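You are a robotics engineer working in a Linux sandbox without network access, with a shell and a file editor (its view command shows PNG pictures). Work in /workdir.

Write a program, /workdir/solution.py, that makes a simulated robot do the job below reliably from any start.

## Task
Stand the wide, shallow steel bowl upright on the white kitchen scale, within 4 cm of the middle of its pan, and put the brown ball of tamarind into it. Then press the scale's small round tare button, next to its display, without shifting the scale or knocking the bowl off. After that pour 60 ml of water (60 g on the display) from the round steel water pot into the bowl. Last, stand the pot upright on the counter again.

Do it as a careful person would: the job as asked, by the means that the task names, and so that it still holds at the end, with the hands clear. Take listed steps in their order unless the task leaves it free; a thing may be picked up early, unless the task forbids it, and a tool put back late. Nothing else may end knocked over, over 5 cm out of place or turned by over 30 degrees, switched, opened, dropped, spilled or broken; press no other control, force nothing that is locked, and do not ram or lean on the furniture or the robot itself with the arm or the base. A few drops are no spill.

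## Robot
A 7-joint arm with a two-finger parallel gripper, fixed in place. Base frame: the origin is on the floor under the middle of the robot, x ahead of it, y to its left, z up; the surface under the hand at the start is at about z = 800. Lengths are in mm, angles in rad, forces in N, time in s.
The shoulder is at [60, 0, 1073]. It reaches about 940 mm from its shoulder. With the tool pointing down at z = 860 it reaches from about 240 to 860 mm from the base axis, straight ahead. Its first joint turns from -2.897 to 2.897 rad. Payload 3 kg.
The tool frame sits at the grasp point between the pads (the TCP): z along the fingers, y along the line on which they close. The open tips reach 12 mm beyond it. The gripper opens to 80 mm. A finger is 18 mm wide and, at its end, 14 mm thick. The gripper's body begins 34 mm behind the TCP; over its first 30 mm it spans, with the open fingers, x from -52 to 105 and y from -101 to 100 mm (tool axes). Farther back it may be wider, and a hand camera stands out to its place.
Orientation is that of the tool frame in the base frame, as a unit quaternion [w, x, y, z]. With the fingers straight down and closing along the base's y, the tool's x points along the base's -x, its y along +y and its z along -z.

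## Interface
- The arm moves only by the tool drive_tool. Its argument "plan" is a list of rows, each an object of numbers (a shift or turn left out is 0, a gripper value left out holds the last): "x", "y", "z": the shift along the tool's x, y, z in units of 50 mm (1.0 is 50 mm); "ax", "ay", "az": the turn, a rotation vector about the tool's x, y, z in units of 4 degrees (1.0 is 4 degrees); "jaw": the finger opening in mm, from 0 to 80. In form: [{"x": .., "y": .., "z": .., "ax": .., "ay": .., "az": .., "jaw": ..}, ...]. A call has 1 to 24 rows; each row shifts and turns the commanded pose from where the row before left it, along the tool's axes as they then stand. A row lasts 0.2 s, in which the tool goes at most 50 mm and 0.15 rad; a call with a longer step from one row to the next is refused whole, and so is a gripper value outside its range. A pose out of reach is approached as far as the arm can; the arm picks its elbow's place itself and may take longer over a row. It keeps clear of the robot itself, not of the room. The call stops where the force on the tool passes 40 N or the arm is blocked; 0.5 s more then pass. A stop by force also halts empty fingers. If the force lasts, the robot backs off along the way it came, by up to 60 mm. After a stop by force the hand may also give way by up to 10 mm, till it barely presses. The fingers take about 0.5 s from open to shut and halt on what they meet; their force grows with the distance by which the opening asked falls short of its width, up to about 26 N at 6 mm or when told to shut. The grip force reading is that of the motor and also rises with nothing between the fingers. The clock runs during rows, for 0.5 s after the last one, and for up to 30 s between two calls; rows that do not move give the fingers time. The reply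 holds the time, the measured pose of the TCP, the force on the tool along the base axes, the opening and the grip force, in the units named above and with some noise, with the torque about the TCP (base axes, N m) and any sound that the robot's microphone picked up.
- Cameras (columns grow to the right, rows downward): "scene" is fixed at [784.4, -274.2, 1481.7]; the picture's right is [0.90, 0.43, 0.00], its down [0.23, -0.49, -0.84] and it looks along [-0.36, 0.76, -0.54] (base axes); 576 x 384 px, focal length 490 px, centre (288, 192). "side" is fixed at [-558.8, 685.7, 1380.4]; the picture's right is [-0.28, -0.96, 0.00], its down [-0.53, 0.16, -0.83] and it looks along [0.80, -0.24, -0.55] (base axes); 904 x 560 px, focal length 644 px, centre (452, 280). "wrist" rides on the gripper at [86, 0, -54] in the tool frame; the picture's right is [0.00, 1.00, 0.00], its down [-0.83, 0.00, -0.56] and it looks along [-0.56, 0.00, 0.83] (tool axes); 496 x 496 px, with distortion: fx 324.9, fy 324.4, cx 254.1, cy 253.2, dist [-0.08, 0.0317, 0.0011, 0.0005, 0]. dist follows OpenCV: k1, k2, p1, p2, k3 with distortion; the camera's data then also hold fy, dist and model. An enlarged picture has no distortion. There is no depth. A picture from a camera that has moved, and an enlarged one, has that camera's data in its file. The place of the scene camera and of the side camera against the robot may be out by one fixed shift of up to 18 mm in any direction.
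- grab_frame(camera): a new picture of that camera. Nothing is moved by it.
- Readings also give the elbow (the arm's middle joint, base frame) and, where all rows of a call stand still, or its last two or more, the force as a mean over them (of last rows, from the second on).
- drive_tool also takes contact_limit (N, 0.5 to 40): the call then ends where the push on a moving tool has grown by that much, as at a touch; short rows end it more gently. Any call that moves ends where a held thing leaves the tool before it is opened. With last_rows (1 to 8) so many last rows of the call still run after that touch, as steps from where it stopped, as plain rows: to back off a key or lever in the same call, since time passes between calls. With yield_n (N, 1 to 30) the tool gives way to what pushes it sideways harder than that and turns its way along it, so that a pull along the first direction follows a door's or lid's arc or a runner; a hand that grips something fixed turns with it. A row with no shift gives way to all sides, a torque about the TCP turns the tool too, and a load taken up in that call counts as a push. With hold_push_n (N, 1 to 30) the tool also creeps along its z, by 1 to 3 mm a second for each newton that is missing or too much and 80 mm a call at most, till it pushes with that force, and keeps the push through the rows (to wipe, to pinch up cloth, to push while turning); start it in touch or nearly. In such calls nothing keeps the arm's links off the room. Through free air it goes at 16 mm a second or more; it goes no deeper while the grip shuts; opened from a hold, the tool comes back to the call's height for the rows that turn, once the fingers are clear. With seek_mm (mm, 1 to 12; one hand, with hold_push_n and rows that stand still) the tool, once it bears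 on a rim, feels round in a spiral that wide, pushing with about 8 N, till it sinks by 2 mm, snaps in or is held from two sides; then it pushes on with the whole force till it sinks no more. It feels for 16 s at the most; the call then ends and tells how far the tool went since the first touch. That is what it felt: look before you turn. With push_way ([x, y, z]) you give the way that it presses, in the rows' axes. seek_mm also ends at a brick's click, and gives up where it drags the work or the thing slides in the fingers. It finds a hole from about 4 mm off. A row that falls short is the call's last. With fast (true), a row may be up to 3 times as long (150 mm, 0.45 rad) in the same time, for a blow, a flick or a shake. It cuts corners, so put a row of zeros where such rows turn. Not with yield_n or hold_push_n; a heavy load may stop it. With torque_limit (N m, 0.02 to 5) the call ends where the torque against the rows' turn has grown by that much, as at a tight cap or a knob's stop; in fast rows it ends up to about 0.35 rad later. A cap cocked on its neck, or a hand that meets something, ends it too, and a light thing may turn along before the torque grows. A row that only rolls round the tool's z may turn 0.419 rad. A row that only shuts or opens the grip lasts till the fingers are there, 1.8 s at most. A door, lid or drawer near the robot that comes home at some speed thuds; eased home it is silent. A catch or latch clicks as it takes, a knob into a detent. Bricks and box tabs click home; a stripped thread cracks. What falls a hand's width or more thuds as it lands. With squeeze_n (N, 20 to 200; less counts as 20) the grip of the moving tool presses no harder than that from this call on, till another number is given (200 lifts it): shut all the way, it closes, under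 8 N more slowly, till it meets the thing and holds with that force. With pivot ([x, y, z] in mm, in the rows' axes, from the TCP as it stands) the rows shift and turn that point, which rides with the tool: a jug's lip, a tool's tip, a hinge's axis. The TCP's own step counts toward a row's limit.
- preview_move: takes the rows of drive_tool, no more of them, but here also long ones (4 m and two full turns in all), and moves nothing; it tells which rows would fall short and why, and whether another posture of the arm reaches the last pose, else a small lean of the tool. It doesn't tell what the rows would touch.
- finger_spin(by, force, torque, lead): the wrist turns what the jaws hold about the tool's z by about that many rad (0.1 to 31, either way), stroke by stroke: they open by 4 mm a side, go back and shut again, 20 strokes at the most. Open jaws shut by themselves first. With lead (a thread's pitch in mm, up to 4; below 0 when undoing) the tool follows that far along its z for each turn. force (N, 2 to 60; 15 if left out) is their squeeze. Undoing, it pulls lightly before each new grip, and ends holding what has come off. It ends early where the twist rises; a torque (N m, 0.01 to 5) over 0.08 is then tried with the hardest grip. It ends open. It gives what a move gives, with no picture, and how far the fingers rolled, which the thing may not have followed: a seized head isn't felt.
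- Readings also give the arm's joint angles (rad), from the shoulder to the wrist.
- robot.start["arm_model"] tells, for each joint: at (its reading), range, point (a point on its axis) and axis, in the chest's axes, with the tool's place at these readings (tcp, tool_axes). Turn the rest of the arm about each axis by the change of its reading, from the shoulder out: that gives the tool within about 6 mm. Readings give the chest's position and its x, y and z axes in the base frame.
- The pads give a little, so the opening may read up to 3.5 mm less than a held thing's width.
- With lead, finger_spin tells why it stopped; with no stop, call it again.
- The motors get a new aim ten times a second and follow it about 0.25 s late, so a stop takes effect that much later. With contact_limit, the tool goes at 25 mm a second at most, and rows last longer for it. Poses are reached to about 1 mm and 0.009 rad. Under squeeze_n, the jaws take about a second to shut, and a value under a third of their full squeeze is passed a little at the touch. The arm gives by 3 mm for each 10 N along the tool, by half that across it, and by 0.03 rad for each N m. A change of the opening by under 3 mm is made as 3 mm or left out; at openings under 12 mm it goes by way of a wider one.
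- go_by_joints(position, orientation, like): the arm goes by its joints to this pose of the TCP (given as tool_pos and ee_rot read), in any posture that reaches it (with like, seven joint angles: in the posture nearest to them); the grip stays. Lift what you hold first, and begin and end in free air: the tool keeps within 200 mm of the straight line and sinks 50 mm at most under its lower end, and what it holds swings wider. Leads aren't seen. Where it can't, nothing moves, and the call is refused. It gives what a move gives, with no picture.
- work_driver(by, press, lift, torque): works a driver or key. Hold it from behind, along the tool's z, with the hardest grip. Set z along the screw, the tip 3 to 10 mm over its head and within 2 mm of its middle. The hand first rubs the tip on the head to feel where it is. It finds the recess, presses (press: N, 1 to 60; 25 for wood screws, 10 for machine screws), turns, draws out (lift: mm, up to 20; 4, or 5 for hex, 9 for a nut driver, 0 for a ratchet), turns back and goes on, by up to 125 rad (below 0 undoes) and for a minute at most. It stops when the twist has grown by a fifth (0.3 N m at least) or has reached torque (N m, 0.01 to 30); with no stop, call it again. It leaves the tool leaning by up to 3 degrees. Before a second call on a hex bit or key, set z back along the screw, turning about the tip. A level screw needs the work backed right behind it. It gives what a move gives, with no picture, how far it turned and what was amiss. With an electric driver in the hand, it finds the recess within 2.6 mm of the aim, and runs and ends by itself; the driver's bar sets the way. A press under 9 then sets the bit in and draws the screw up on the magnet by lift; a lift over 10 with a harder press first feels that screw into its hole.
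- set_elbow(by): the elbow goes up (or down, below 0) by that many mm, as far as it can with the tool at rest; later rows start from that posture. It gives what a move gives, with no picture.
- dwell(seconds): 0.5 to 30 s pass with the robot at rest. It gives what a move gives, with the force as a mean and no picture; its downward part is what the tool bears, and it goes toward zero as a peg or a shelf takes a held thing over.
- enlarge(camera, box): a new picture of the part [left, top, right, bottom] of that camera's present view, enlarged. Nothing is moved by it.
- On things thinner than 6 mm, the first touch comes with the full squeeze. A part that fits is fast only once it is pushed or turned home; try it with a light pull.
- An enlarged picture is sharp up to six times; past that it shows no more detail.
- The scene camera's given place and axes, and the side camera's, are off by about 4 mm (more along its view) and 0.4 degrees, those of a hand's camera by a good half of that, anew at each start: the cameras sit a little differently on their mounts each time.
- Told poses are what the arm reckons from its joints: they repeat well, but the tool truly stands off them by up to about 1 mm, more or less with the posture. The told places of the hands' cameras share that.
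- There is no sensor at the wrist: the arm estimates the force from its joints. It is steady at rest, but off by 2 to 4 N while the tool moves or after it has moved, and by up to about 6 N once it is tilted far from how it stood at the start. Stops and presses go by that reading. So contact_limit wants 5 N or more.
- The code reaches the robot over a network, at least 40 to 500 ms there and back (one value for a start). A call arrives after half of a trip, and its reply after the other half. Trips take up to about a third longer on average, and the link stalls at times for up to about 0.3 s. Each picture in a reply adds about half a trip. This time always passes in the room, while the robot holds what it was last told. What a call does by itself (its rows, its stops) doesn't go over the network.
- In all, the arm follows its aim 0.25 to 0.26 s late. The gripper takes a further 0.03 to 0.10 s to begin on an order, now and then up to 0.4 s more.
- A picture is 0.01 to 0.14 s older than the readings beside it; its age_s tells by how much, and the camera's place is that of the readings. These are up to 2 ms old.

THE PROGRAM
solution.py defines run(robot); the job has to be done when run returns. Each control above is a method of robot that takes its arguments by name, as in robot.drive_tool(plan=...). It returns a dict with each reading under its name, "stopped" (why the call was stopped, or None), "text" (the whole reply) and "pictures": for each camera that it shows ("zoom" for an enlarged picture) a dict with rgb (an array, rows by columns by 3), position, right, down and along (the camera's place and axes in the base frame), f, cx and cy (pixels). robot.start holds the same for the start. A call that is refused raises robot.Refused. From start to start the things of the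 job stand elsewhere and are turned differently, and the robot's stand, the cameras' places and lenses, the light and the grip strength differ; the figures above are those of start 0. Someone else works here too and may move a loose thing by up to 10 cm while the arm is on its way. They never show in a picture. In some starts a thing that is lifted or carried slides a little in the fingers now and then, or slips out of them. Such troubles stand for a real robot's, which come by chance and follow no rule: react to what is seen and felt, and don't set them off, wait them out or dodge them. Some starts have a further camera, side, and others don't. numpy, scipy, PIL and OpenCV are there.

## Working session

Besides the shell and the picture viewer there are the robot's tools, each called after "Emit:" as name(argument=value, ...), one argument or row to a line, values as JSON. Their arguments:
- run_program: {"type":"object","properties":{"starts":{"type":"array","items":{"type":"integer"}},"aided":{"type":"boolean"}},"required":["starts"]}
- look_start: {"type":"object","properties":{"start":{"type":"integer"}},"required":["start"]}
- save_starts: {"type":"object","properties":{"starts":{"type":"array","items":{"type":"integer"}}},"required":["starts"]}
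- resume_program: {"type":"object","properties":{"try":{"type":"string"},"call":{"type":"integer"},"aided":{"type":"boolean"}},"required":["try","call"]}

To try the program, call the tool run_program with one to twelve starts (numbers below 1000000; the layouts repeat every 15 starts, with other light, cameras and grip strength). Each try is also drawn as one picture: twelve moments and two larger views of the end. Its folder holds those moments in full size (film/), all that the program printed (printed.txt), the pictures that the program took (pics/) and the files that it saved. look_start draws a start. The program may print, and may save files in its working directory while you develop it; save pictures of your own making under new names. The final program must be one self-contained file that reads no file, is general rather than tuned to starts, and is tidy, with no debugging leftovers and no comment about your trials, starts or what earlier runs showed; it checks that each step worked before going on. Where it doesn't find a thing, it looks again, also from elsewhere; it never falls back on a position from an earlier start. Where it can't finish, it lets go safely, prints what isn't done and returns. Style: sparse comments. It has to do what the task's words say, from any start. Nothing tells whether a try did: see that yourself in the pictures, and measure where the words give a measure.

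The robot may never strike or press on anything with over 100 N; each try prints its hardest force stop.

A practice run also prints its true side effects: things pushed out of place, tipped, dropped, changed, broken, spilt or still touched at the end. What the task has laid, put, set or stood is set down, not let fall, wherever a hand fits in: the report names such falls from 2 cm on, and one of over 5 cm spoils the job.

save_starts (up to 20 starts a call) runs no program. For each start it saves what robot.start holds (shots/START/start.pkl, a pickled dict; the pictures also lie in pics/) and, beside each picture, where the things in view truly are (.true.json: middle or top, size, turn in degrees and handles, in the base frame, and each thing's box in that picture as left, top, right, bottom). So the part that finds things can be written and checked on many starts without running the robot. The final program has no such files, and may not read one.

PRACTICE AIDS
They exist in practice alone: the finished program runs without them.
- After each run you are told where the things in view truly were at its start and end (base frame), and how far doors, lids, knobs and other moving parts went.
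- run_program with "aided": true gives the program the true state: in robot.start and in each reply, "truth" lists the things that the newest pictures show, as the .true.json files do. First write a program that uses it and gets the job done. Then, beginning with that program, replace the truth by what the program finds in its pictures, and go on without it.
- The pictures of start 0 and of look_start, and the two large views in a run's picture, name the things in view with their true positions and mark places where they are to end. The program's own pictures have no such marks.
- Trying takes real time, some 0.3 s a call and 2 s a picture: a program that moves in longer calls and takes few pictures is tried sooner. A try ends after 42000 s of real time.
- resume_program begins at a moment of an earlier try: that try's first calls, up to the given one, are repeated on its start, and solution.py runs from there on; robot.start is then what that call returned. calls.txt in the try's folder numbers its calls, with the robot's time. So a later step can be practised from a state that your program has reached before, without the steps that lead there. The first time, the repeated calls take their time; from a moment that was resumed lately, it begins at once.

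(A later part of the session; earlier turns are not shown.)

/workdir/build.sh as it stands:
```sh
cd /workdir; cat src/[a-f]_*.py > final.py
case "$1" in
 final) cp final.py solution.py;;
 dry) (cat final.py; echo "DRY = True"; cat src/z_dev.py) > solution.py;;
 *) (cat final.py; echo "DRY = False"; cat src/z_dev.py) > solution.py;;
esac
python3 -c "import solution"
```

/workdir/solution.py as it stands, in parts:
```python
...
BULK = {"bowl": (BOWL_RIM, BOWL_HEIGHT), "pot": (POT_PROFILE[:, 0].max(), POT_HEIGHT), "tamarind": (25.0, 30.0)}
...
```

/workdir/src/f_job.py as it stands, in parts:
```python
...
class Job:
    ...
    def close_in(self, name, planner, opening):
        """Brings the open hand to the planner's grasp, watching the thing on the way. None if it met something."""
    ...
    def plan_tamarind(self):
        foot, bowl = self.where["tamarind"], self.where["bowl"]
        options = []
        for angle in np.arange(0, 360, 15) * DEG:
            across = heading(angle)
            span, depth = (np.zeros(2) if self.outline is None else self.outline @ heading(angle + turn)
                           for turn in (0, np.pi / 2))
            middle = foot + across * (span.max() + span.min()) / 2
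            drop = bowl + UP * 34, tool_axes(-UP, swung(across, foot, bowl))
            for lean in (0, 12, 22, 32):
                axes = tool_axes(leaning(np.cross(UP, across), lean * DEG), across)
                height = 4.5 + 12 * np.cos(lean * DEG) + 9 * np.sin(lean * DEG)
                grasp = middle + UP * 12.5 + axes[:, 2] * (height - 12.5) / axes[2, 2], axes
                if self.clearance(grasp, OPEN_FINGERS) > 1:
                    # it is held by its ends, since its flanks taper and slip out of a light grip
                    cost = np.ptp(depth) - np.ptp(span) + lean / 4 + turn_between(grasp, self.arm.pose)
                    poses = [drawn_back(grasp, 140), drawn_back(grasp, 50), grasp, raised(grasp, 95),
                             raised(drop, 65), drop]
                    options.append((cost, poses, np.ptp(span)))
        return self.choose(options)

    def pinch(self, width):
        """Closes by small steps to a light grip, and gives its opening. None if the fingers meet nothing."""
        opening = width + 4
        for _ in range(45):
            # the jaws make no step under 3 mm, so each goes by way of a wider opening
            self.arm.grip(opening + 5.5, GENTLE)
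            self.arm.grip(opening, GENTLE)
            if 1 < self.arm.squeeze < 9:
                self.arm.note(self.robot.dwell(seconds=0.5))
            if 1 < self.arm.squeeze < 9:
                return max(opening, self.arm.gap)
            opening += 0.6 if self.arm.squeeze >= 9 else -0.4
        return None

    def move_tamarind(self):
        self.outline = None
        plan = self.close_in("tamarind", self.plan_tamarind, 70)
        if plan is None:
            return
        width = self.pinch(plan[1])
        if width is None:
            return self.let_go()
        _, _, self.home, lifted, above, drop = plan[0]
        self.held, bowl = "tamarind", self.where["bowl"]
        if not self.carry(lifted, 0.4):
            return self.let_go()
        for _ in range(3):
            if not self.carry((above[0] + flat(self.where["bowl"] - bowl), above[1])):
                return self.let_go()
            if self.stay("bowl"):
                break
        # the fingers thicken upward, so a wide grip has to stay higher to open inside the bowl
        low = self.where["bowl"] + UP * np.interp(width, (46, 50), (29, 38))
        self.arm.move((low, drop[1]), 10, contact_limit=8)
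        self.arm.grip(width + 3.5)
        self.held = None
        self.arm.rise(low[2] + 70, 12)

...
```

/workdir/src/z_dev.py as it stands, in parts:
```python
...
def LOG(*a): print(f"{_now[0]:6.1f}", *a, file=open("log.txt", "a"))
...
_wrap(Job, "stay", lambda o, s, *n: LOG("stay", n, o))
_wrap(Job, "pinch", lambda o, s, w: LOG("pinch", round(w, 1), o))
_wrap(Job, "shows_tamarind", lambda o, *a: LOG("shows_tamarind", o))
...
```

```bash
cd /workdir; python3 - <<'E'
s=open('src/f_job.py').read()
def rep(a,b,n=1):
    global s
    assert s.count(a)>=1,a
    s=s.replace(a,b)
rep('''    def pinch(self, width):''','''    def pinch(self):''')
rep('''        opening = width + 4
        for _ in range(45):''','''        opening = 2 * BULK["tamarind"][0] + 5
        for _ in range(50):''')
rep("options.append((cost, poses, np.ptp(span)))","options.append((cost, poses))")
rep('''        plan = self.close_in("tamarind", self.plan_tamarind, 70)
        if plan is None:
            return
        width = self.pinch(plan[1])
''','''        plan = self.close_in("tamarind", self.plan_tamarind, 70)
        if plan is None:
            return
        width = self.pinch()
''')
open('src/f_job.py','w').write(s)
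s=open('src/z_dev.py').read()
rep('''lambda o, s, w: LOG("pinch", round(w, 1), o)''','''lambda o, s: LOG("pinch", 0, o)''')
open('src/z_dev.py','w').write(s)
E
sh build.sh final; python3 -m pyflakes solution.py 2>&1 | head; awk 'length>120' solution.py; wc -l solution.py; python3 - <<'E'
import re
s=open('/workdir/solution.py').read()
for n in set(re.findall(r'def (\w+)',s))|set(re.findall(r'\b[A-Z_]{3,}\b',s))|set(re.findall(r'self\.(\w+)',s)):
    if len(re.findall(r'\b'+n+r'\b',s))<2: print('once',n)
E
grep -n "#" solution.py
```

```text
python3.13: No module named pyflakes
1090 solution.py
once BORDER_CONSTANT
once TCP
once MORPH_BLACKHAT
once CHAIN_APPROX_NONE
once RETR_EXTERNAL
once INTER_LINEAR
once run
once MORPH_ELLIPSE
once TM_CCORR
once BORDER_REPLICATE
once TM_CCOEFF_NORMED
once MORPH_OPEN
22:FLOW = 9.0  # grams that the pot gives for each further degree of tilt
23:GENTLE = 20  # N, the lowest limit on the squeeze that the gripper takes
34:# The display's figures, as bitmaps of 16 by 27 cells of 0.75 mm.
54:# Geometry
99:# Vision
193:                # the side walls that face the camera are as white as the top
290:# Motion. A pose is a pair: the place of the TCP and the tool's axes as columns.
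480:                # the fixed cameras may have a figure hidden, which sets the rest of the text off centre
530:# Grasps
571:    # Finding things
632:                        # its outline differs from view to view, so the first one is kept while it lies still
690:    # Handling things
813:    # The steps
860:                    # it is held by its ends, since its flanks taper and slip out of a light grip
871:            # the jaws make no step under 3 mm, so each goes by way of a wider opening
898:        # the fingers thicken upward, so a wide grip has to stay higher to open inside the bowl
918:            # the lowest edge or corner of the shut fingertips presses
940:        # the hand leans toward the robot and the scale, where the counter is known to be free
945:                # from this side the wrist camera sees the display past the pot
963:        # a grip that stays wider than the wall is thick sits askew, so try beside it
1011:            # a shallow layer splashes out of the bowl, so the first two thirds go in at one go
1028:            # a dose gives about half of what stands above the lip, so part of the last one is still to come
```

Emit:
run_program(
  starts=[200,201,202,203,204,205,206,207,208,209,210,211],
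)

```text
start 200: the program ran to its end; ended at 228 s after 176 calls; force stops 0; side effects: none; picture: runs/034_start200/film.png
truly, at the start (base frame, mm): steel small bowl middle [192.0, 607.0, 829.0], turned -154.0 degrees; kitchen scale pan top [388.0, 486.0, 818.0], turned -45.0 degrees; tamarind pulp middle [138.0, 850.0, 812.0], turned -162.0 degrees; kitchen scale tare button middle [353.0, 373.0, 819.0], slid to -0.0 (shut 0.0, open 2.0); steel water pot middle [643.0, 187.0, 854.0], turned 91.0 degrees; granite counter top [417.0, 559.0, 800.0], turned -45.0 degrees; kitchen scale middle [375.0, 473.0, 809.0], turned -45.0 degrees
truly, at the end (base frame, mm): steel small bowl middle [380.0, 487.0, 847.0], turned 172.0 degrees; kitchen scale pan top [388.0, 486.0, 818.0], turned -45.0 degrees; tamarind pulp middle [403.0, 502.0, 834.0], turned 175.0 degrees; kitchen scale tare button middle [353.0, 373.0, 819.0], slid to -0.0 (shut 0.0, open 2.0); steel water pot middle [640.0, 185.0, 854.0], turned 94.0 degrees; granite counter top [417.0, 559.0, 800.0], turned -45.0 degrees; kitchen scale middle [375.0, 473.0, 809.0], turned -45.0 degrees; garlic middle [637.0, 452.0, 816.0], turned -45.0 degrees; sink side top drawer middle [255.0, 545.0, 614.0], slid to 0.0 (shut 0.0, open 368.0)
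truly, parts that move: kitchen scale tare button slides from 0 (shut) to 2 (open) mm: -0 at the start, -0 to 1.2 on the way, -0 at the end; sink side top drawer slides from 0 (shut) to 368 (open) mm: 0 at the start, 0 to 0 on the way, 0 at the end; big burner knob turns from 0 (shut) to 180 (open) degrees: 0 at the start, 0 to 0 on the way, 0 at the end; stove side top drawer slides from 0 (shut) to 368 (open) mm: 0 at the start, 0 to 0 on the way, 0 at the end

start 201: the program ran to its end; ended at 213 s after 162 calls; force stops 0; side effects: none; picture: runs/034_start201/film.png
truly, at the start (base frame, mm): steel small bowl middle [497.0, 411.0, 829.0], turned -153.0 degrees; kitchen scale pan top [585.0, 174.0, 818.0], turned -73.0 degrees; tamarind pulp middle [495.0, 557.0, 812.0], turned 165.0 degrees; kitchen scale tare button middle [501.0, 92.0, 819.0], slid to -0.0 (shut 0.0, open 2.0); steel water pot middle [504.0, -194.0, 854.0], turned -51.0 degrees; granite counter top [640.0, 150.0, 800.0], turned -90.0 degrees; kitchen scale middle [568.0, 169.0, 809.0], turned -73.0 degrees
truly, at the end (base frame, mm): steel small bowl middle [592.0, 176.0, 847.0], turned 176.0 degrees; kitchen scale pan top [585.0, 174.0, 818.0], turned -74.0 degrees; tamarind pulp middle [596.0, 177.0, 834.0], turned 132.0 degrees; kitchen scale tare button middle [501.0, 92.0, 819.0], slid to -0.0 (shut 0.0, open 2.0); steel water pot middle [501.0, -194.0, 854.0], turned -46.0 degrees; granite counter top [640.0, 150.0, 800.0], turned -90.0 degrees; kitchen scale middle [568.0, 169.0, 809.0], turned -74.0 degrees; garlic middle [720.0, -17.0, 816.0], turned -90.0 degrees; sink side top drawer middle [516.0, 255.0, 614.0], slid to 0.0 (shut 0.0,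 open 368.0)
truly, parts that move: kitchen scale tare button slides from 0 (shut) to 2 (open) mm: -0 at the start, -0 to 1.4 on the way, -0 at the end; sink side top drawer slides from 0 (shut) to 368 (open) mm: 0 at the start, 0 to 0 on the way, 0 at the end; sink side middle drawer slides from 0 (shut) to 368 (open) mm: 0 at the start, 0 to 0 on the way, 0 at the end; stove side top drawer slides from 0 (shut) to 368 (open) mm: 0 at the start, 0 to 0 on the way, 0 at the end; big burner knob turns from 0 (shut) to 180 (open) degrees: 0 at the start, 0 to 0 on the way, 0 at the end

start 202: the program ran to its end; ended at 282 s after 188 calls; force stops 0; side effects: none; picture: runs/034_start202/film.png
truly, at the start (base frame, mm): steel small bowl middle [114.0, 443.0, 829.0], turned -127.0 degrees; kitchen scale pan top [333.0, 518.0, 818.0], turned 0.0 degrees; tamarind pulp middle [-4.0, 840.0, 812.0], turned 170.0 degrees; kitchen scale tare button middle [388.0, 414.0, 819.0], slid to -0.0 (shut 0.0, open 2.0); steel water pot middle [701.0, 322.0, 854.0], turned 17.0 degrees; granite counter top [350.0, 590.0, 800.0], turned 0.0 degrees; kitchen scale middle [333.0, 500.0, 809.0], turned 0.0 degrees
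truly, at the end (base frame, mm): steel small bowl middle [334.0, 530.0, 847.0], turned -160.0 degrees; kitchen scale pan top [333.0, 518.0, 818.0], turned 0.0 degrees; tamarind pulp middle [334.0, 538.0, 834.0], turned 137.0 degrees; kitchen scale tare button middle [388.0, 414.0, 819.0], slid to -0.0 (shut 0.0, open 2.0); steel water pot middle [694.0, 328.0, 854.0], turned 25.0 degrees; granite counter top [350.0, 590.0, 800.0], turned 0.0 degrees; kitchen scale middle [333.0, 500.0, 809.0], turned 0.0 degrees; garlic middle [533.0, 670.0, 816.0], turned 0.0 degrees
truly, parts that move: kitchen scale tare button slides from 0 (shut) to 2 (open) mm: -0 at the start, -0 to 1.6 on the way, -0 at the end; sink side top drawer slides from 0 (shut) to 368 (open) mm: 0 at the start, 0 to 0 on the way, 0 at the end; purifier switch turns from 0 (shut) to 30 (open) degrees: 0 at the start, 0 to 0 on the way, 0 at the end; purifier tap turns from 0 (shut) to 90 (open) degrees: 0 at the start, 0 to 0 on the way, 0 at the end; stove side top drawer slides from 0 (shut) to 368 (open) mm: 0 at the start, 0 to 0 on the way, 0 at the end

start 203: the program ran to its end; ended at 245 s after 179 calls; force stops 0; side effects: none; picture: runs/034_start203/film.png
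truly, at the start (base frame, mm): steel small bowl middle [491.0, -161.0, 829.0], turned 38.0 degrees; kitchen scale pan top [401.0, -358.0, 818.0], turned -118.0 degrees; tamarind pulp middle [681.0, -176.0, 812.0], turned -168.0 degrees; kitchen scale tare button middle [283.0, -357.0, 819.0], slid to -0.0 (shut 0.0, open 2.0); steel water pot middle [158.0, -260.0, 854.0], turned 137.0 degrees; granite counter top [453.0, -382.0, 800.0], turned -135.0 degrees; kitchen scale middle [385.0, -349.0, 809.0], turned -118.0 degrees; garlic middle [384.0, -596.0, 816.0], turned -135.0 degrees
truly, at the end (base frame, mm): steel small bowl middle [400.0, -357.0, 847.0], turned 18.0 degrees; kitchen scale pan top [401.0, -358.0, 818.0], turned -118.0 degrees; tamarind pulp middle [402.0, -357.0, 834.0], turned 162.0 degrees; kitchen scale tare button middle [283.0, -357.0, 819.0], slid to -0.0 (shut 0.0, open 2.0); steel water pot middle [160.0, -262.0, 854.0], turned 141.0 degrees; granite counter top [453.0, -382.0, 800.0], turned -135.0 degrees; kitchen scale middle [385.0, -349.0, 809.0], turned -118.0 degrees; garlic middle [384.0, -596.0, 816.0], turned -135.0 degrees; sink side top drawer middle [439.0, -220.0, 614.0], slid to 0.0 (shut 0.0, open 368.0)
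truly, parts that move: kitchen scale tare button slides from 0 (shut) to 2 (open) mm: -0 at the start, -0 to 1.4 on the way, -0 at the end; sink side top drawer slides from 0 (shut) to 368 (open) mm: 0 at the start, 0 to 0 on the way, 0 at the end; sink side middle drawer slides from 0 (shut) to 368 (open) mm: 0 at the start, 0 to 0 on the way, 0 at the end; purifier switch turns from 0 (shut) to 30 (open) degrees: 0 at the start, 0 to 0 on the way, 0 at the end

start 204: the program ran to its end; ended at 11 s after 10 calls; force stops 0; side effects: none; picture: runs/034_start204/film.png
truly, at the start (base frame, mm): steel small bowl middle [134.0, 637.0, 829.0], turned 146.0 degrees; kitchen scale pan top [364.0, 545.0, 818.0], turned -64.0 degrees; tamarind pulp middle [91.0, 760.0, 812.0], turned 84.0 degrees; kitchen scale tare button middle [295.0, 450.0, 819.0], slid to -0.0 (shut 0.0, open 2.0); steel water pot middle [525.0, 291.0, 854.0], turned -42.0 degrees; granite counter top [417.0, 559.0, 800.0], turned -45.0 degrees; kitchen scale middle [348.0, 537.0, 809.0], turned -64.0 degrees
truly, at the end (base frame, mm): steel small bowl middle [134.0, 637.0, 829.0], turned 146.0 degrees; kitchen scale pan top [364.0, 545.0, 818.0], turned -64.0 degrees; tamarind pulp middle [91.0, 760.0, 812.0], turned 84.0 degrees; kitchen scale tare button middle [295.0, 450.0, 819.0], slid to -0.0 (shut 0.0, open 2.0); steel water pot middle [525.0, 291.0, 854.0], turned -42.0 degrees; granite counter top [417.0, 559.0, 800.0], turned -45.0 degrees; kitchen scale middle [348.0, 537.0, 809.0], turned -64.0 degrees
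truly, parts that move: kitchen scale tare button slides from 0 (shut) to 2 (open) mm: -0 at the start, -0 to -0 on the way, -0 at the end
Not done: stand the bowl on the scale; put the tamarind into the bowl; tare the scale; pour the water and stand the pot back. Reason: it found no way there; nothing moved.

start 205: the program ran to its end; ended at 297 s after 173 calls; force stops 0; side effects: none; picture: runs/034_start205/film.png
truly, at the start (base frame, mm): steel small bowl middle [173.0, 463.0, 829.0], turned 38.0 degrees; kitchen scale pan top [403.0, 586.0, 818.0], turned 7.0 degrees; tamarind pulp middle [-17.0, 833.0, 812.0], turned -34.0 degrees; kitchen scale tare button middle [470.0, 490.0, 819.0], slid to -0.0 (shut 0.0, open 2.0); steel water pot middle [709.0, 509.0, 854.0], turned 56.0 degrees; granite counter top [400.0, 640.0, 800.0], turned 0.0 degrees; kitchen scale middle [405.0, 568.0, 809.0], turned 7.0 degrees
truly, at the end (base frame, mm): steel small bowl middle [406.0, 591.0, 847.0], turned 23.0 degrees; kitchen scale pan top [403.0, 586.0, 818.0], turned 7.0 degrees; tamarind pulp middle [398.0, 587.0, 834.0], turned -41.0 degrees; kitchen scale tare button middle [470.0, 490.0, 819.0], slid to -0.0 (shut 0.0, open 2.0); steel water pot middle [705.0, 508.0, 854.0], turned 55.0 degrees; granite counter top [400.0, 640.0, 800.0], turned 0.0 degrees; kitchen scale middle [405.0, 568.0, 809.0], turned 7.0 degrees; garlic middle [568.0, 720.0, 816.0], turned 0.0 degrees; sink side top drawer middle [295.0, 516.0, 614.0], slid to 0.0 (shut 0.0, open 368.0)
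truly, parts that move: kitchen scale tare button slides from 0 (shut) to 2 (open) mm: -0 at the start, -0 to 0.9 on the way, -0 at the end; sink side top drawer slides from 0 (shut) to 368 (open) mm: 0 at the start, 0 to 0 on the way, 0 at the end; sink tap turns from 0 (shut) to 90 (open) degrees: 0 at the start, 0 to 0 on the way, 0 at the end; sink side middle drawer slides from 0 (shut) to 368 (open) mm: 0 at the start, 0 to 0 on the way, 0 at the end

start 206: the program ran to its end; ended at 253 s after 181 calls; force stops 0; side effects: none; picture: runs/034_start206/film.png
truly, at the start (base frame, mm): steel small bowl middle [356.0, 279.0, 829.0], turned 20.0 degrees; kitchen scale pan top [565.0, 211.0, 818.0], turned -45.0 degrees; tamarind pulp middle [414.0, 661.0, 812.0], turned -86.0 degrees; kitchen scale tare button middle [530.0, 99.0, 819.0], slid to -0.0 (shut 0.0, open 2.0); steel water pot middle [870.0, 59.0, 854.0], turned 30.0 degrees; granite counter top [594.0, 240.0, 800.0], turned -45.0 degrees; kitchen scale middle [552.0, 199.0, 809.0], turned -45.0 degrees
truly, at the end (base frame, mm): steel small bowl middle [569.0, 213.0, 847.0], turned -1.0 degrees; kitchen scale pan top [565.0, 211.0, 818.0], turned -45.0 degrees; tamarind pulp middle [569.0, 212.0, 834.0], turned -124.0 degrees; kitchen scale tare button middle [530.0, 99.0, 819.0], slid to -0.0 (shut 0.0, open 2.0); steel water pot middle [869.0, 64.0, 854.0], turned 36.0 degrees; granite counter top [594.0, 240.0, 800.0], turned -45.0 degrees; kitchen scale middle [552.0, 199.0, 809.0], turned -45.0 degrees; garlic middle [814.0, 177.0, 816.0], turned -45.0 degrees
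truly, parts that move: kitchen scale tare button slides from 0 (shut) to 2 (open) mm: -0 at the start, -0 to 1.2 on the way, -0 at the end; purifier switch turns from 0 (shut) to 30 (open) degrees: 0 at the start, 0 to 0 on the way, 0 at the end; purifier tap turns from 0 (shut) to 90 (open) degrees: 0 at the start, 0 to 0 on the way, 0 at the end; sink tap turns from 0 (shut) to 90 (open) degrees: 0 at the start, 0 to 0 on the way, 0 at the end

start 207: the program ran to its end; ended at 246 s after 165 calls; force stops 0; side effects: none; picture: runs/034_start207/film.png
truly, at the start (base frame, mm): steel small bowl middle [110.0, 590.0, 829.0], turned -60.0 degrees; kitchen scale pan top [335.0, 531.0, 818.0], turned -32.0 degrees; tamarind pulp middle [314.0, 730.0, 812.0], turned 153.0 degrees; kitchen scale tare button middle [327.0, 414.0, 819.0], slid to -0.0 (shut 0.0, open 2.0); steel water pot middle [487.0, 361.0, 854.0], turned 43.0 degrees; granite counter top [382.0, 523.0, 800.0], turned -45.0 degrees; kitchen scale middle [325.0, 516.0, 809.0], turned -32.0 degrees
truly, at the end (base frame, mm): steel small bowl middle [336.0, 535.0, 847.0], turned -83.0 degrees; kitchen scale pan top [335.0, 531.0, 818.0], turned -32.0 degrees; tamarind pulp middle [336.0, 540.0, 834.0], turned 146.0 degrees; kitchen scale tare button middle [327.0, 414.0, 819.0], slid to -0.0 (shut 0.0, open 2.0); steel water pot middle [486.0, 359.0, 854.0], turned 39.0 degrees; granite counter top [382.0, 523.0, 800.0], turned -45.0 degrees; kitchen scale middle [325.0, 516.0, 809.0], turned -32.0 degrees; garlic middle [561.0, 420.0, 816.0], turned -45.0 degrees
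truly, parts that move: kitchen scale tare button slides from 0 (shut) to 2 (open) mm: -0 at the start, -0 to 1.5 on the way, -0 at the end; purifier switch turns from 0 (shut) to 30 (open) degrees: 0 at the start, 0 to 0 on the way, 0 at the end

start 208: the program ran to its end; ended at 263 s after 195 calls; force stops 1, the hardest at 40 N; side effects: none; picture: runs/034_start208/film.png
truly, at the start (base frame, mm): steel small bowl middle [78.0, 583.0, 829.0], turned -129.0 degrees; kitchen scale pan top [364.0, 538.0, 818.0], turned -41.0 degrees; tamarind pulp middle [76.0, 810.0, 812.0], turned -23.0 degrees; kitchen scale tare button middle [337.0, 424.0, 819.0], slid to -0.0 (shut 0.0, open 2.0); steel water pot middle [526.0, 123.0, 854.0], turned -20.0 degrees; granite counter top [382.0, 523.0, 800.0], turned -45.0 degrees; kitchen scale middle [352.0, 525.0, 809.0], turned -41.0 degrees
truly, at the end (base frame, mm): steel small bowl middle [358.0, 534.0, 847.0], turned -168.0 degrees; kitchen scale pan top [364.0, 538.0, 818.0], turned -41.0 degrees; tamarind pulp middle [367.0, 529.0, 834.0], turned -58.0 degrees; kitchen scale tare button middle [337.0, 424.0, 819.0], slid to -0.0 (shut 0.0, open 2.0); steel water pot middle [528.0, 123.0, 854.0], turned -20.0 degrees; granite counter top [382.0, 523.0, 800.0], turned -45.0 degrees; kitchen scale middle [352.0, 525.0, 809.0], turned -41.0 degrees; garlic middle [561.0, 457.0, 816.0], turned -45.0 degrees; sink side top drawer middle [220.0, 510.0, 614.0], slid to 0.0 (shut 0.0, open 368.0)
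truly, parts that move: kitchen scale tare button slides from 0 (shut) to 2 (open) mm: -0 at the start, -0 to 1.3 on the way, -0 at the end; sink side top drawer slides from 0 (shut) to 368 (open) mm: 0 at the start, 0 to 0 on the way, 0 at the end; sink side middle drawer slides from 0 (shut) to 368 (open) mm: 0 at the start, 0 to 0 on the way, 0 at the end; big burner knob turns from 0 (shut) to 180 (open) degrees: 0 at the start, 0 to 0 on the way, 0 at the end; stove side top drawer slides from 0 (shut) to 368 (open) mm: 0 at the start, 0 to 0 on the way, 0 at the end

start 209: the program ran to its end; ended at 260 s after 196 calls; force stops 0; side effects: none; picture: runs/034_start209/film.png
truly, at the start (base frame, mm): steel small bowl middle [107.0, 541.0, 829.0], turned -27.0 degrees; kitchen scale pan top [403.0, 418.0, 818.0], turned -69.0 degrees; tamarind pulp middle [253.0, 694.0, 812.0], turned 121.0 degrees; kitchen scale tare button middle [327.0, 328.0, 819.0], slid to -0.0 (shut 0.0, open 2.0); steel water pot middle [595.0, 175.0, 854.0], turned 70.0 degrees; granite counter top [417.0, 488.0, 800.0], turned -45.0 degrees; kitchen scale middle [387.0, 411.0, 809.0], turned -69.0 degrees
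truly, at the end (base frame, mm): steel small bowl middle [410.0, 420.0, 847.0], turned -61.0 degrees; kitchen scale pan top [403.0, 418.0, 818.0], turned -69.0 degrees; tamarind pulp middle [417.0, 421.0, 834.0], turned 96.0 degrees; kitchen scale tare button middle [327.0, 328.0, 819.0], slid to -0.0 (shut 0.0, open 2.0); steel water pot middle [595.0, 175.0, 854.0], turned 72.0 degrees; granite counter top [417.0, 488.0, 800.0], turned -45.0 degrees; kitchen scale middle [387.0, 411.0, 809.0], turned -69.0 degrees; garlic middle [636.0, 424.0, 816.0], turned -45.0 degrees
truly, parts that move: kitchen scale tare button slides from 0 (shut) to 2 (open) mm: -0 at the start, -0 to 1 on the way, -0 at the end; purifier switch turns from 0 (shut) to 30 (open) degrees: 0 at the start, 0 to 0 on the way, 0 at the end

start 210: the program ran to its end; ended at 330 s after 198 calls; force stops 0; side effects: none; picture: runs/034_start210/film.png
truly, at the start (base frame, mm): steel small bowl middle [104.0, 604.0, 829.0], turned -64.0 degrees; kitchen scale pan top [359.0, 526.0, 818.0], turned 0.0 degrees; tamarind pulp middle [175.0, 711.0, 812.0], turned 143.0 degrees; kitchen scale tare button middle [414.0, 422.0, 819.0], slid to -0.0 (shut 0.0, open 2.0); steel water pot middle [628.0, 278.0, 854.0], turned 161.0 degrees; granite counter top [382.0, 523.0, 800.0], turned -45.0 degrees; kitchen scale middle [359.0, 508.0, 809.0], turned 0.0 degrees
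truly, at the end (base frame, mm): steel small bowl middle [355.0, 520.0, 847.0], turned -94.0 degrees; kitchen scale pan top [359.0, 526.0, 818.0], turned 0.0 degrees; tamarind pulp middle [354.0, 526.0, 834.0], turned 121.0 degrees; kitchen scale tare button middle [414.0, 422.0, 819.0], slid to -0.0 (shut 0.0, open 2.0); steel water pot middle [623.0, 276.0, 854.0], turned 158.0 degrees; granite counter top [382.0, 523.0, 800.0], turned -45.0 degrees; kitchen scale middle [359.0, 508.0, 809.0], turned 0.0 degrees; garlic middle [556.0, 462.0, 816.0], turned -45.0 degrees; sink side top drawer middle [220.0, 510.0, 614.0], slid to 0.0 (shut 0.0, open 368.0)
truly, parts that move: kitchen scale tare button slides from 0 (shut) to 2 (open) mm: -0 at the start, -0 to 1.5 on the way, -0 at the end; sink side top drawer slides from 0 (shut) to 368 (open) mm: 0 at the start, 0 to 0 on the way, 0 at the end; sink side middle drawer slides from 0 (shut) to 368 (open) mm: 0 at the start, 0 to 0 on the way, 0 at the end; stove side top drawer slides from 0 (shut) to 368 (open) mm: 0 at the start, 0 to 0 on the way, 0 at the end

start 211: the program ran to its end; ended at 228 s after 182 calls; force stops 0; side effects: none; picture: runs/034_start211/film.png
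truly, at the start (base frame, mm): steel small bowl middle [120.0, 522.0, 829.0], turned -107.0 degrees; kitchen scale pan top [355.0, 448.0, 818.0], turned -68.0 degrees; tamarind pulp middle [296.0, 806.0, 812.0], turned -11.0 degrees; kitchen scale tare button middle [279.0, 358.0, 819.0], slid to -0.0 (shut 0.0, open 2.0); steel water pot middle [538.0, 96.0, 854.0], turned -56.0 degrees; granite counter top [382.0, 523.0, 800.0], turned -45.0 degrees; kitchen scale middle [338.0, 441.0, 809.0], turned -68.0 degrees
truly, at the end (base frame, mm): steel small bowl middle [353.0, 447.0, 847.0], turned -129.0 degrees; kitchen scale pan top [355.0, 448.0, 818.0], turned -68.0 degrees; tamarind pulp middle [347.0, 441.0, 834.0], turned -29.0 degrees; kitchen scale tare button middle [279.0, 358.0, 819.0], slid to -0.0 (shut 0.0, open 2.0); steel water pot middle [535.0, 93.0, 854.0], turned -56.0 degrees; granite counter top [382.0, 523.0, 800.0], turned -45.0 degrees; kitchen scale middle [338.0, 441.0, 809.0], turned -68.0 degrees; garlic middle [607.0, 412.0, 816.0], turned -45.0 degrees; sink side top drawer middle [220.0, 510.0, 614.0], slid to 0.0 (shut 0.0, open 368.0)
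truly, parts that move: kitchen scale tare button slides from 0 (shut) to 2 (open) mm: -0 at the start, -0 to 1.1 on the way, -0 at the end; sink side top drawer slides from 0 (shut) to 368 (open) mm: 0 at the start, 0 to 0 on the way, 0 at the end; sink side middle drawer slides from 0 (shut) to 368 (open) mm: 0 at the start, 0 to 0 on the way, 0 at the end
```

```bash
cd /workdir; cat runs/034_start204/calls.txt; cat > ends.py <<'E'
import sys,glob,cv2,numpy as np
ims=[]
for pat in sys.argv[1:]:
  for d in sorted(glob.glob(f'runs/{pat}')):
    z=sorted(glob.glob(d+'/pics/*zoom*.png')); w=sorted(glob.glob(d+'/pics/*wrist.png'))
    a=cv2.resize(cv2.imread(z[-1]),(200,200)) if z else np.zeros((200,200,3),np.uint8)
    b=cv2.resize(cv2.imread(w[-1]),(200,200))
    m=np.hstack([a,b]); cv2.putText(m,d[-3:],(4,20),0,0.7,(0,255,255),2); ims.append(m)
while len(ims)%4: ims.append(ims[0]*0)
cv2.imwrite('v/ends.png',np.vstack([np.hstack(ims[i:i+4]) for i in range(0,len(ims),4)]))
E
python3 ends.py '034_*'
```

```text
1 0.2 s grab_frame
2 0.8 s grab_frame
3 1.3 s grab_frame
4 5.9 s drive_tool
5 6.6 s grab_frame
6 7.2 s grab_frame
7 7.7 s grab_frame
8 10.4 s drive_tool
```

View /workdir/v/ends.png

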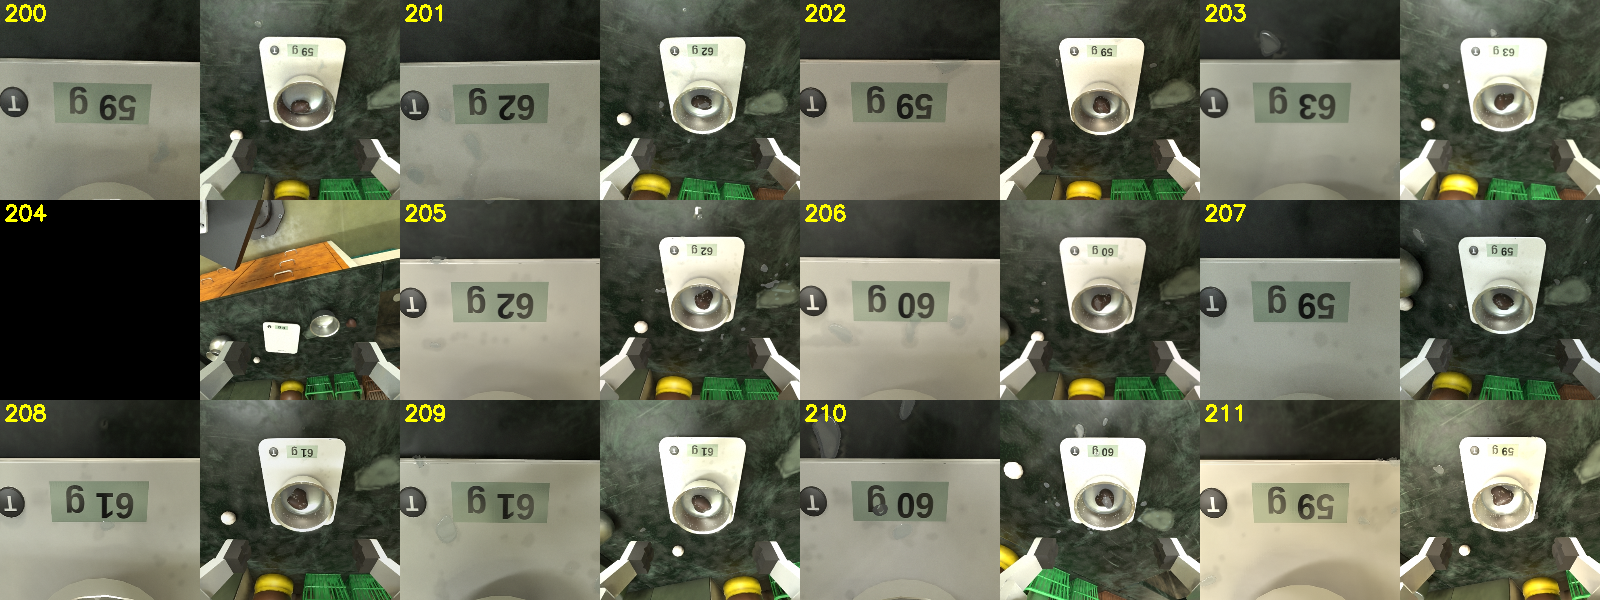

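Emit:
save_starts(
  starts=[204],
)

```text
shots/204: start.pkl, pics/000_scene.true.json, pics/000_wrist.true.json, pics/000_side.true.json
```

```bash
cd /workdir && cat src/d_arm.py && cat build.sh
```

```text
# Motion. A pose is a pair: the place of the TCP and the tool's axes as columns.

def line(start, end, step=40.0, turn=0.13):
    (p0, r0), (p1, r1) = start, end
    swivel = rotvec(r0.T @ r1)
    count = int(np.ceil(max(1, np.linalg.norm(p1 - p0) / step, np.linalg.norm(swivel) / turn)))
    return [(p0 + (p1 - p0) * t, r0 @ rot(swivel * t)) for t in np.arange(1, count + 1) / count]


def arc(start, end, laps=0, pace=1.0, ease=False):
    """Poses on the way round the shoulder; laps makes the tool turn the long way round."""
    (p0, r0), (p1, r1) = start, end
    q = Rotation.from_matrix(r1 @ r0.T).as_quat()
    yaw = (2 * np.arctan2(q[2], q[3]) + np.pi) % (2 * np.pi) - np.pi + 2 * np.pi * laps
    swivel = rotvec(r0.T @ rot(-yaw * UP) @ r1)
    a, b = (np.array([bearing(p - SHOULDER), apart(p, SHOULDER), p[2]]) for p in (p0, p1))
    length = np.linalg.norm((b - a) * [max(a[1], b[1]), 1, 1])
    rows = max(length / 40, (abs(yaw) + np.linalg.norm(swivel)) / 0.13) / pace
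    count = int(np.ceil(max(1, rows * (np.pi / 2 if ease else 1))))
    times = np.arange(1, count + 1) / count
    poses = []
    for t in (1 - np.cos(np.pi * times)) / 2 if ease else times:
        angle, radius, z = a + (b - a) * t
        poses.append((SHOULDER + heading(angle) * radius + UP * z, rot(yaw * t * UP) @ r0 @ rot(swivel * t)))
    return poses


def raised(pose, by):
    return pose[0] + UP * by, pose[1]


def drawn_back(pose, by):
    return pose[0] - pose[1][:, 2] * by, pose[1]


def turn_between(a, b):
    return np.linalg.norm(rotvec(a[1].T @ b[1]))


class Chain:
    """The arm's joints, for trying a move out before it is made."""

    def __init__(self, start):
        model = start["arm_model"]
        origin, axes = np.array(start["chest position"]), np.array(start["chest axes"]).T
        self.zero, self.limits = np.array(model["at"]), np.array(model["range"])
        self.points = np.array(model["point"]) @ axes.T + origin
        self.axes = [unit(axes @ axis) for axis in model["axis"]]
        self.tool = axes @ model["tcp"] + origin, axes @ np.array(model["tool_axes"]).T

    def solve(self, joints, pose):
        for _ in range(30):
            turn, shift, points, axes = np.eye(3), np.zeros(3), [], []
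            for axis, point, angle in zip(self.axes, self.points, joints - self.zero):
                points.append(turn @ point + shift)
                axes.append(turn @ axis)
                turn = turn @ rot(axis * angle)
                shift = points[-1] - turn @ point
            tcp = turn @ self.tool[0] + shift
            error = np.r_[(pose[0] - tcp) / 300, cv2.Rodrigues(pose[1] @ (turn @ self.tool[1]).T)[0].ravel()]
            if np.linalg.norm(error) < 2e-3:
                return joints
            jacobian = np.vstack([np.cross(axes, tcp - np.array(points)).T / 300, np.transpose(axes)])
            change = jacobian.T @ np.linalg.solve(jacobian @ jacobian.T + 1e-3 * np.eye(6), error)
            joints = np.clip(joints + change * min(1, 0.4 / np.abs(change).max()), *self.limits.T)
        return None

    def follow(self, joints, poses):
        """The least slack (rad) to a joint's limit or to a stretched elbow, and the last posture."""
        slack = np.inf
        for pose in poses:
            joints = self.solve(joints, pose)
            if joints is None:
                return -1.0, None
            slack = min(slack, *(joints - self.limits[:, 0]), *(self.limits[:, 1] - joints), joints[3] - 0.47)
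        return slack, joints


class Arm:
    def __init__(self, robot):
        self.robot, self.chain = robot, Chain(robot.start)
        self.note(robot.start)

    def note(self, reply):
        self.pose = np.array(reply["tool_pos"], float), Rotation.from_quat(np.roll(reply["ee_rot"], -1)).as_matrix()
        self.joints = np.array(reply["joint angles"])
        self.gap, self.squeeze, self.stopped = reply["finger_gap"], reply["finger_force"], reply["stopped"]

    def drive(self, poses, origin=None, jaw=None, **options):
        """Runs through the poses, one to a row. False if something stopped the arm."""
        for first in range(0, len(poses), 24):
            p, r = self.pose if origin is None else ([origin] + poses)[first]
            rows = []
            for p1, r1 in poses[first:first + 24]:
                steps = np.r_[r.T @ (p1 - p) / 50, rotvec(r.T @ r1) / (4 * DEG)]
                rows.append(dict(zip(("x", "y", "z", "ax", "ay", "az"), steps.tolist())))
                p, r = p1, r1
            if jaw is not None:
                rows[0]["jaw"] = float(jaw)
            self.note(self.robot.drive_tool(plan=rows, **options))
            if self.stopped:
                return False
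        return True

    def move(self, pose, step=30.0, **options):
        return self.drive(line(self.pose, pose, step), **options)

    def rise(self, z, step=30.0):
        return self.pose[0][2] > z - 3 or self.move((at_height(self.pose[0], z), self.pose[1]), step)

    def grip(self, opening, limit=200):
        self.note(self.robot.drive_tool(plan=[{"jaw": float(np.clip(opening, 0, 80))}], squeeze_n=limit))

    def is_at(self, pose, shift=8, turn=0.06):
        return np.linalg.norm(self.pose[0] - pose[0]) < shift and turn_between(self.pose, pose) < turn

    def route(self, poses):
        """The slack on the best way through the poses, and the laps on the way to the first of them."""
        best = -1.0, 0
        for laps in (0, 1, -1):
            path = arc(self.pose, poses[0], laps, pace=2.5)
            for start, end in zip(poses, poses[1:]):
                path += arc(start, end, pace=2.5)
            best = max(best, (self.chain.follow(self.joints, path)[0], laps), key=lambda way: way[0])
            if best[0] > 0.1:
                break
        return best

    def travel(self, pose, jaw=None):
        """Takes the empty hand to a pose, by a way above the things on the counter."""
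        if apart(self.pose[0], pose[0]) > 30:
            self.rise(CLEAR_HEIGHT)
        above = raised(pose, max(0, min(CLEAR_HEIGHT, self.pose[0][2]) - pose[0][2]))
        slack, laps = self.route([above])
        if slack > 0:
            path = arc(self.pose, above, laps)
            if above[0][2] > pose[0][2] + 1:
                path += line(above, pose)
            if not self.drive(path, jaw=jaw):
                raise Failed(f"the arm was stopped on its way ({self.stopped})")
        if not self.is_at(pose):
            self.rise(CLEAR_HEIGHT + 100)
            above = raised(pose, max(0, CLEAR_HEIGHT + 100 - pose[0][2]))
            orientation = np.roll(Rotation.from_matrix(pose[1]).as_quat(), 1)
            self.note(self.robot.go_by_joints(position=above[0].tolist(), orientation=orientation.tolist()))
            if not (self.move(pose, jaw=jaw) and self.is_at(pose)):
                raise Failed("the arm does not get where it has to")

cd /workdir; cat src/[a-f]_*.py > final.py
case "$1" in
 final) cp final.py solution.py;;
 dry) (cat final.py; echo "DRY = True"; cat src/z_dev.py) > solution.py;;
 *) (cat final.py; echo "DRY = False"; cat src/z_dev.py) > solution.py;;
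esac
python3 -c "import solution"
```

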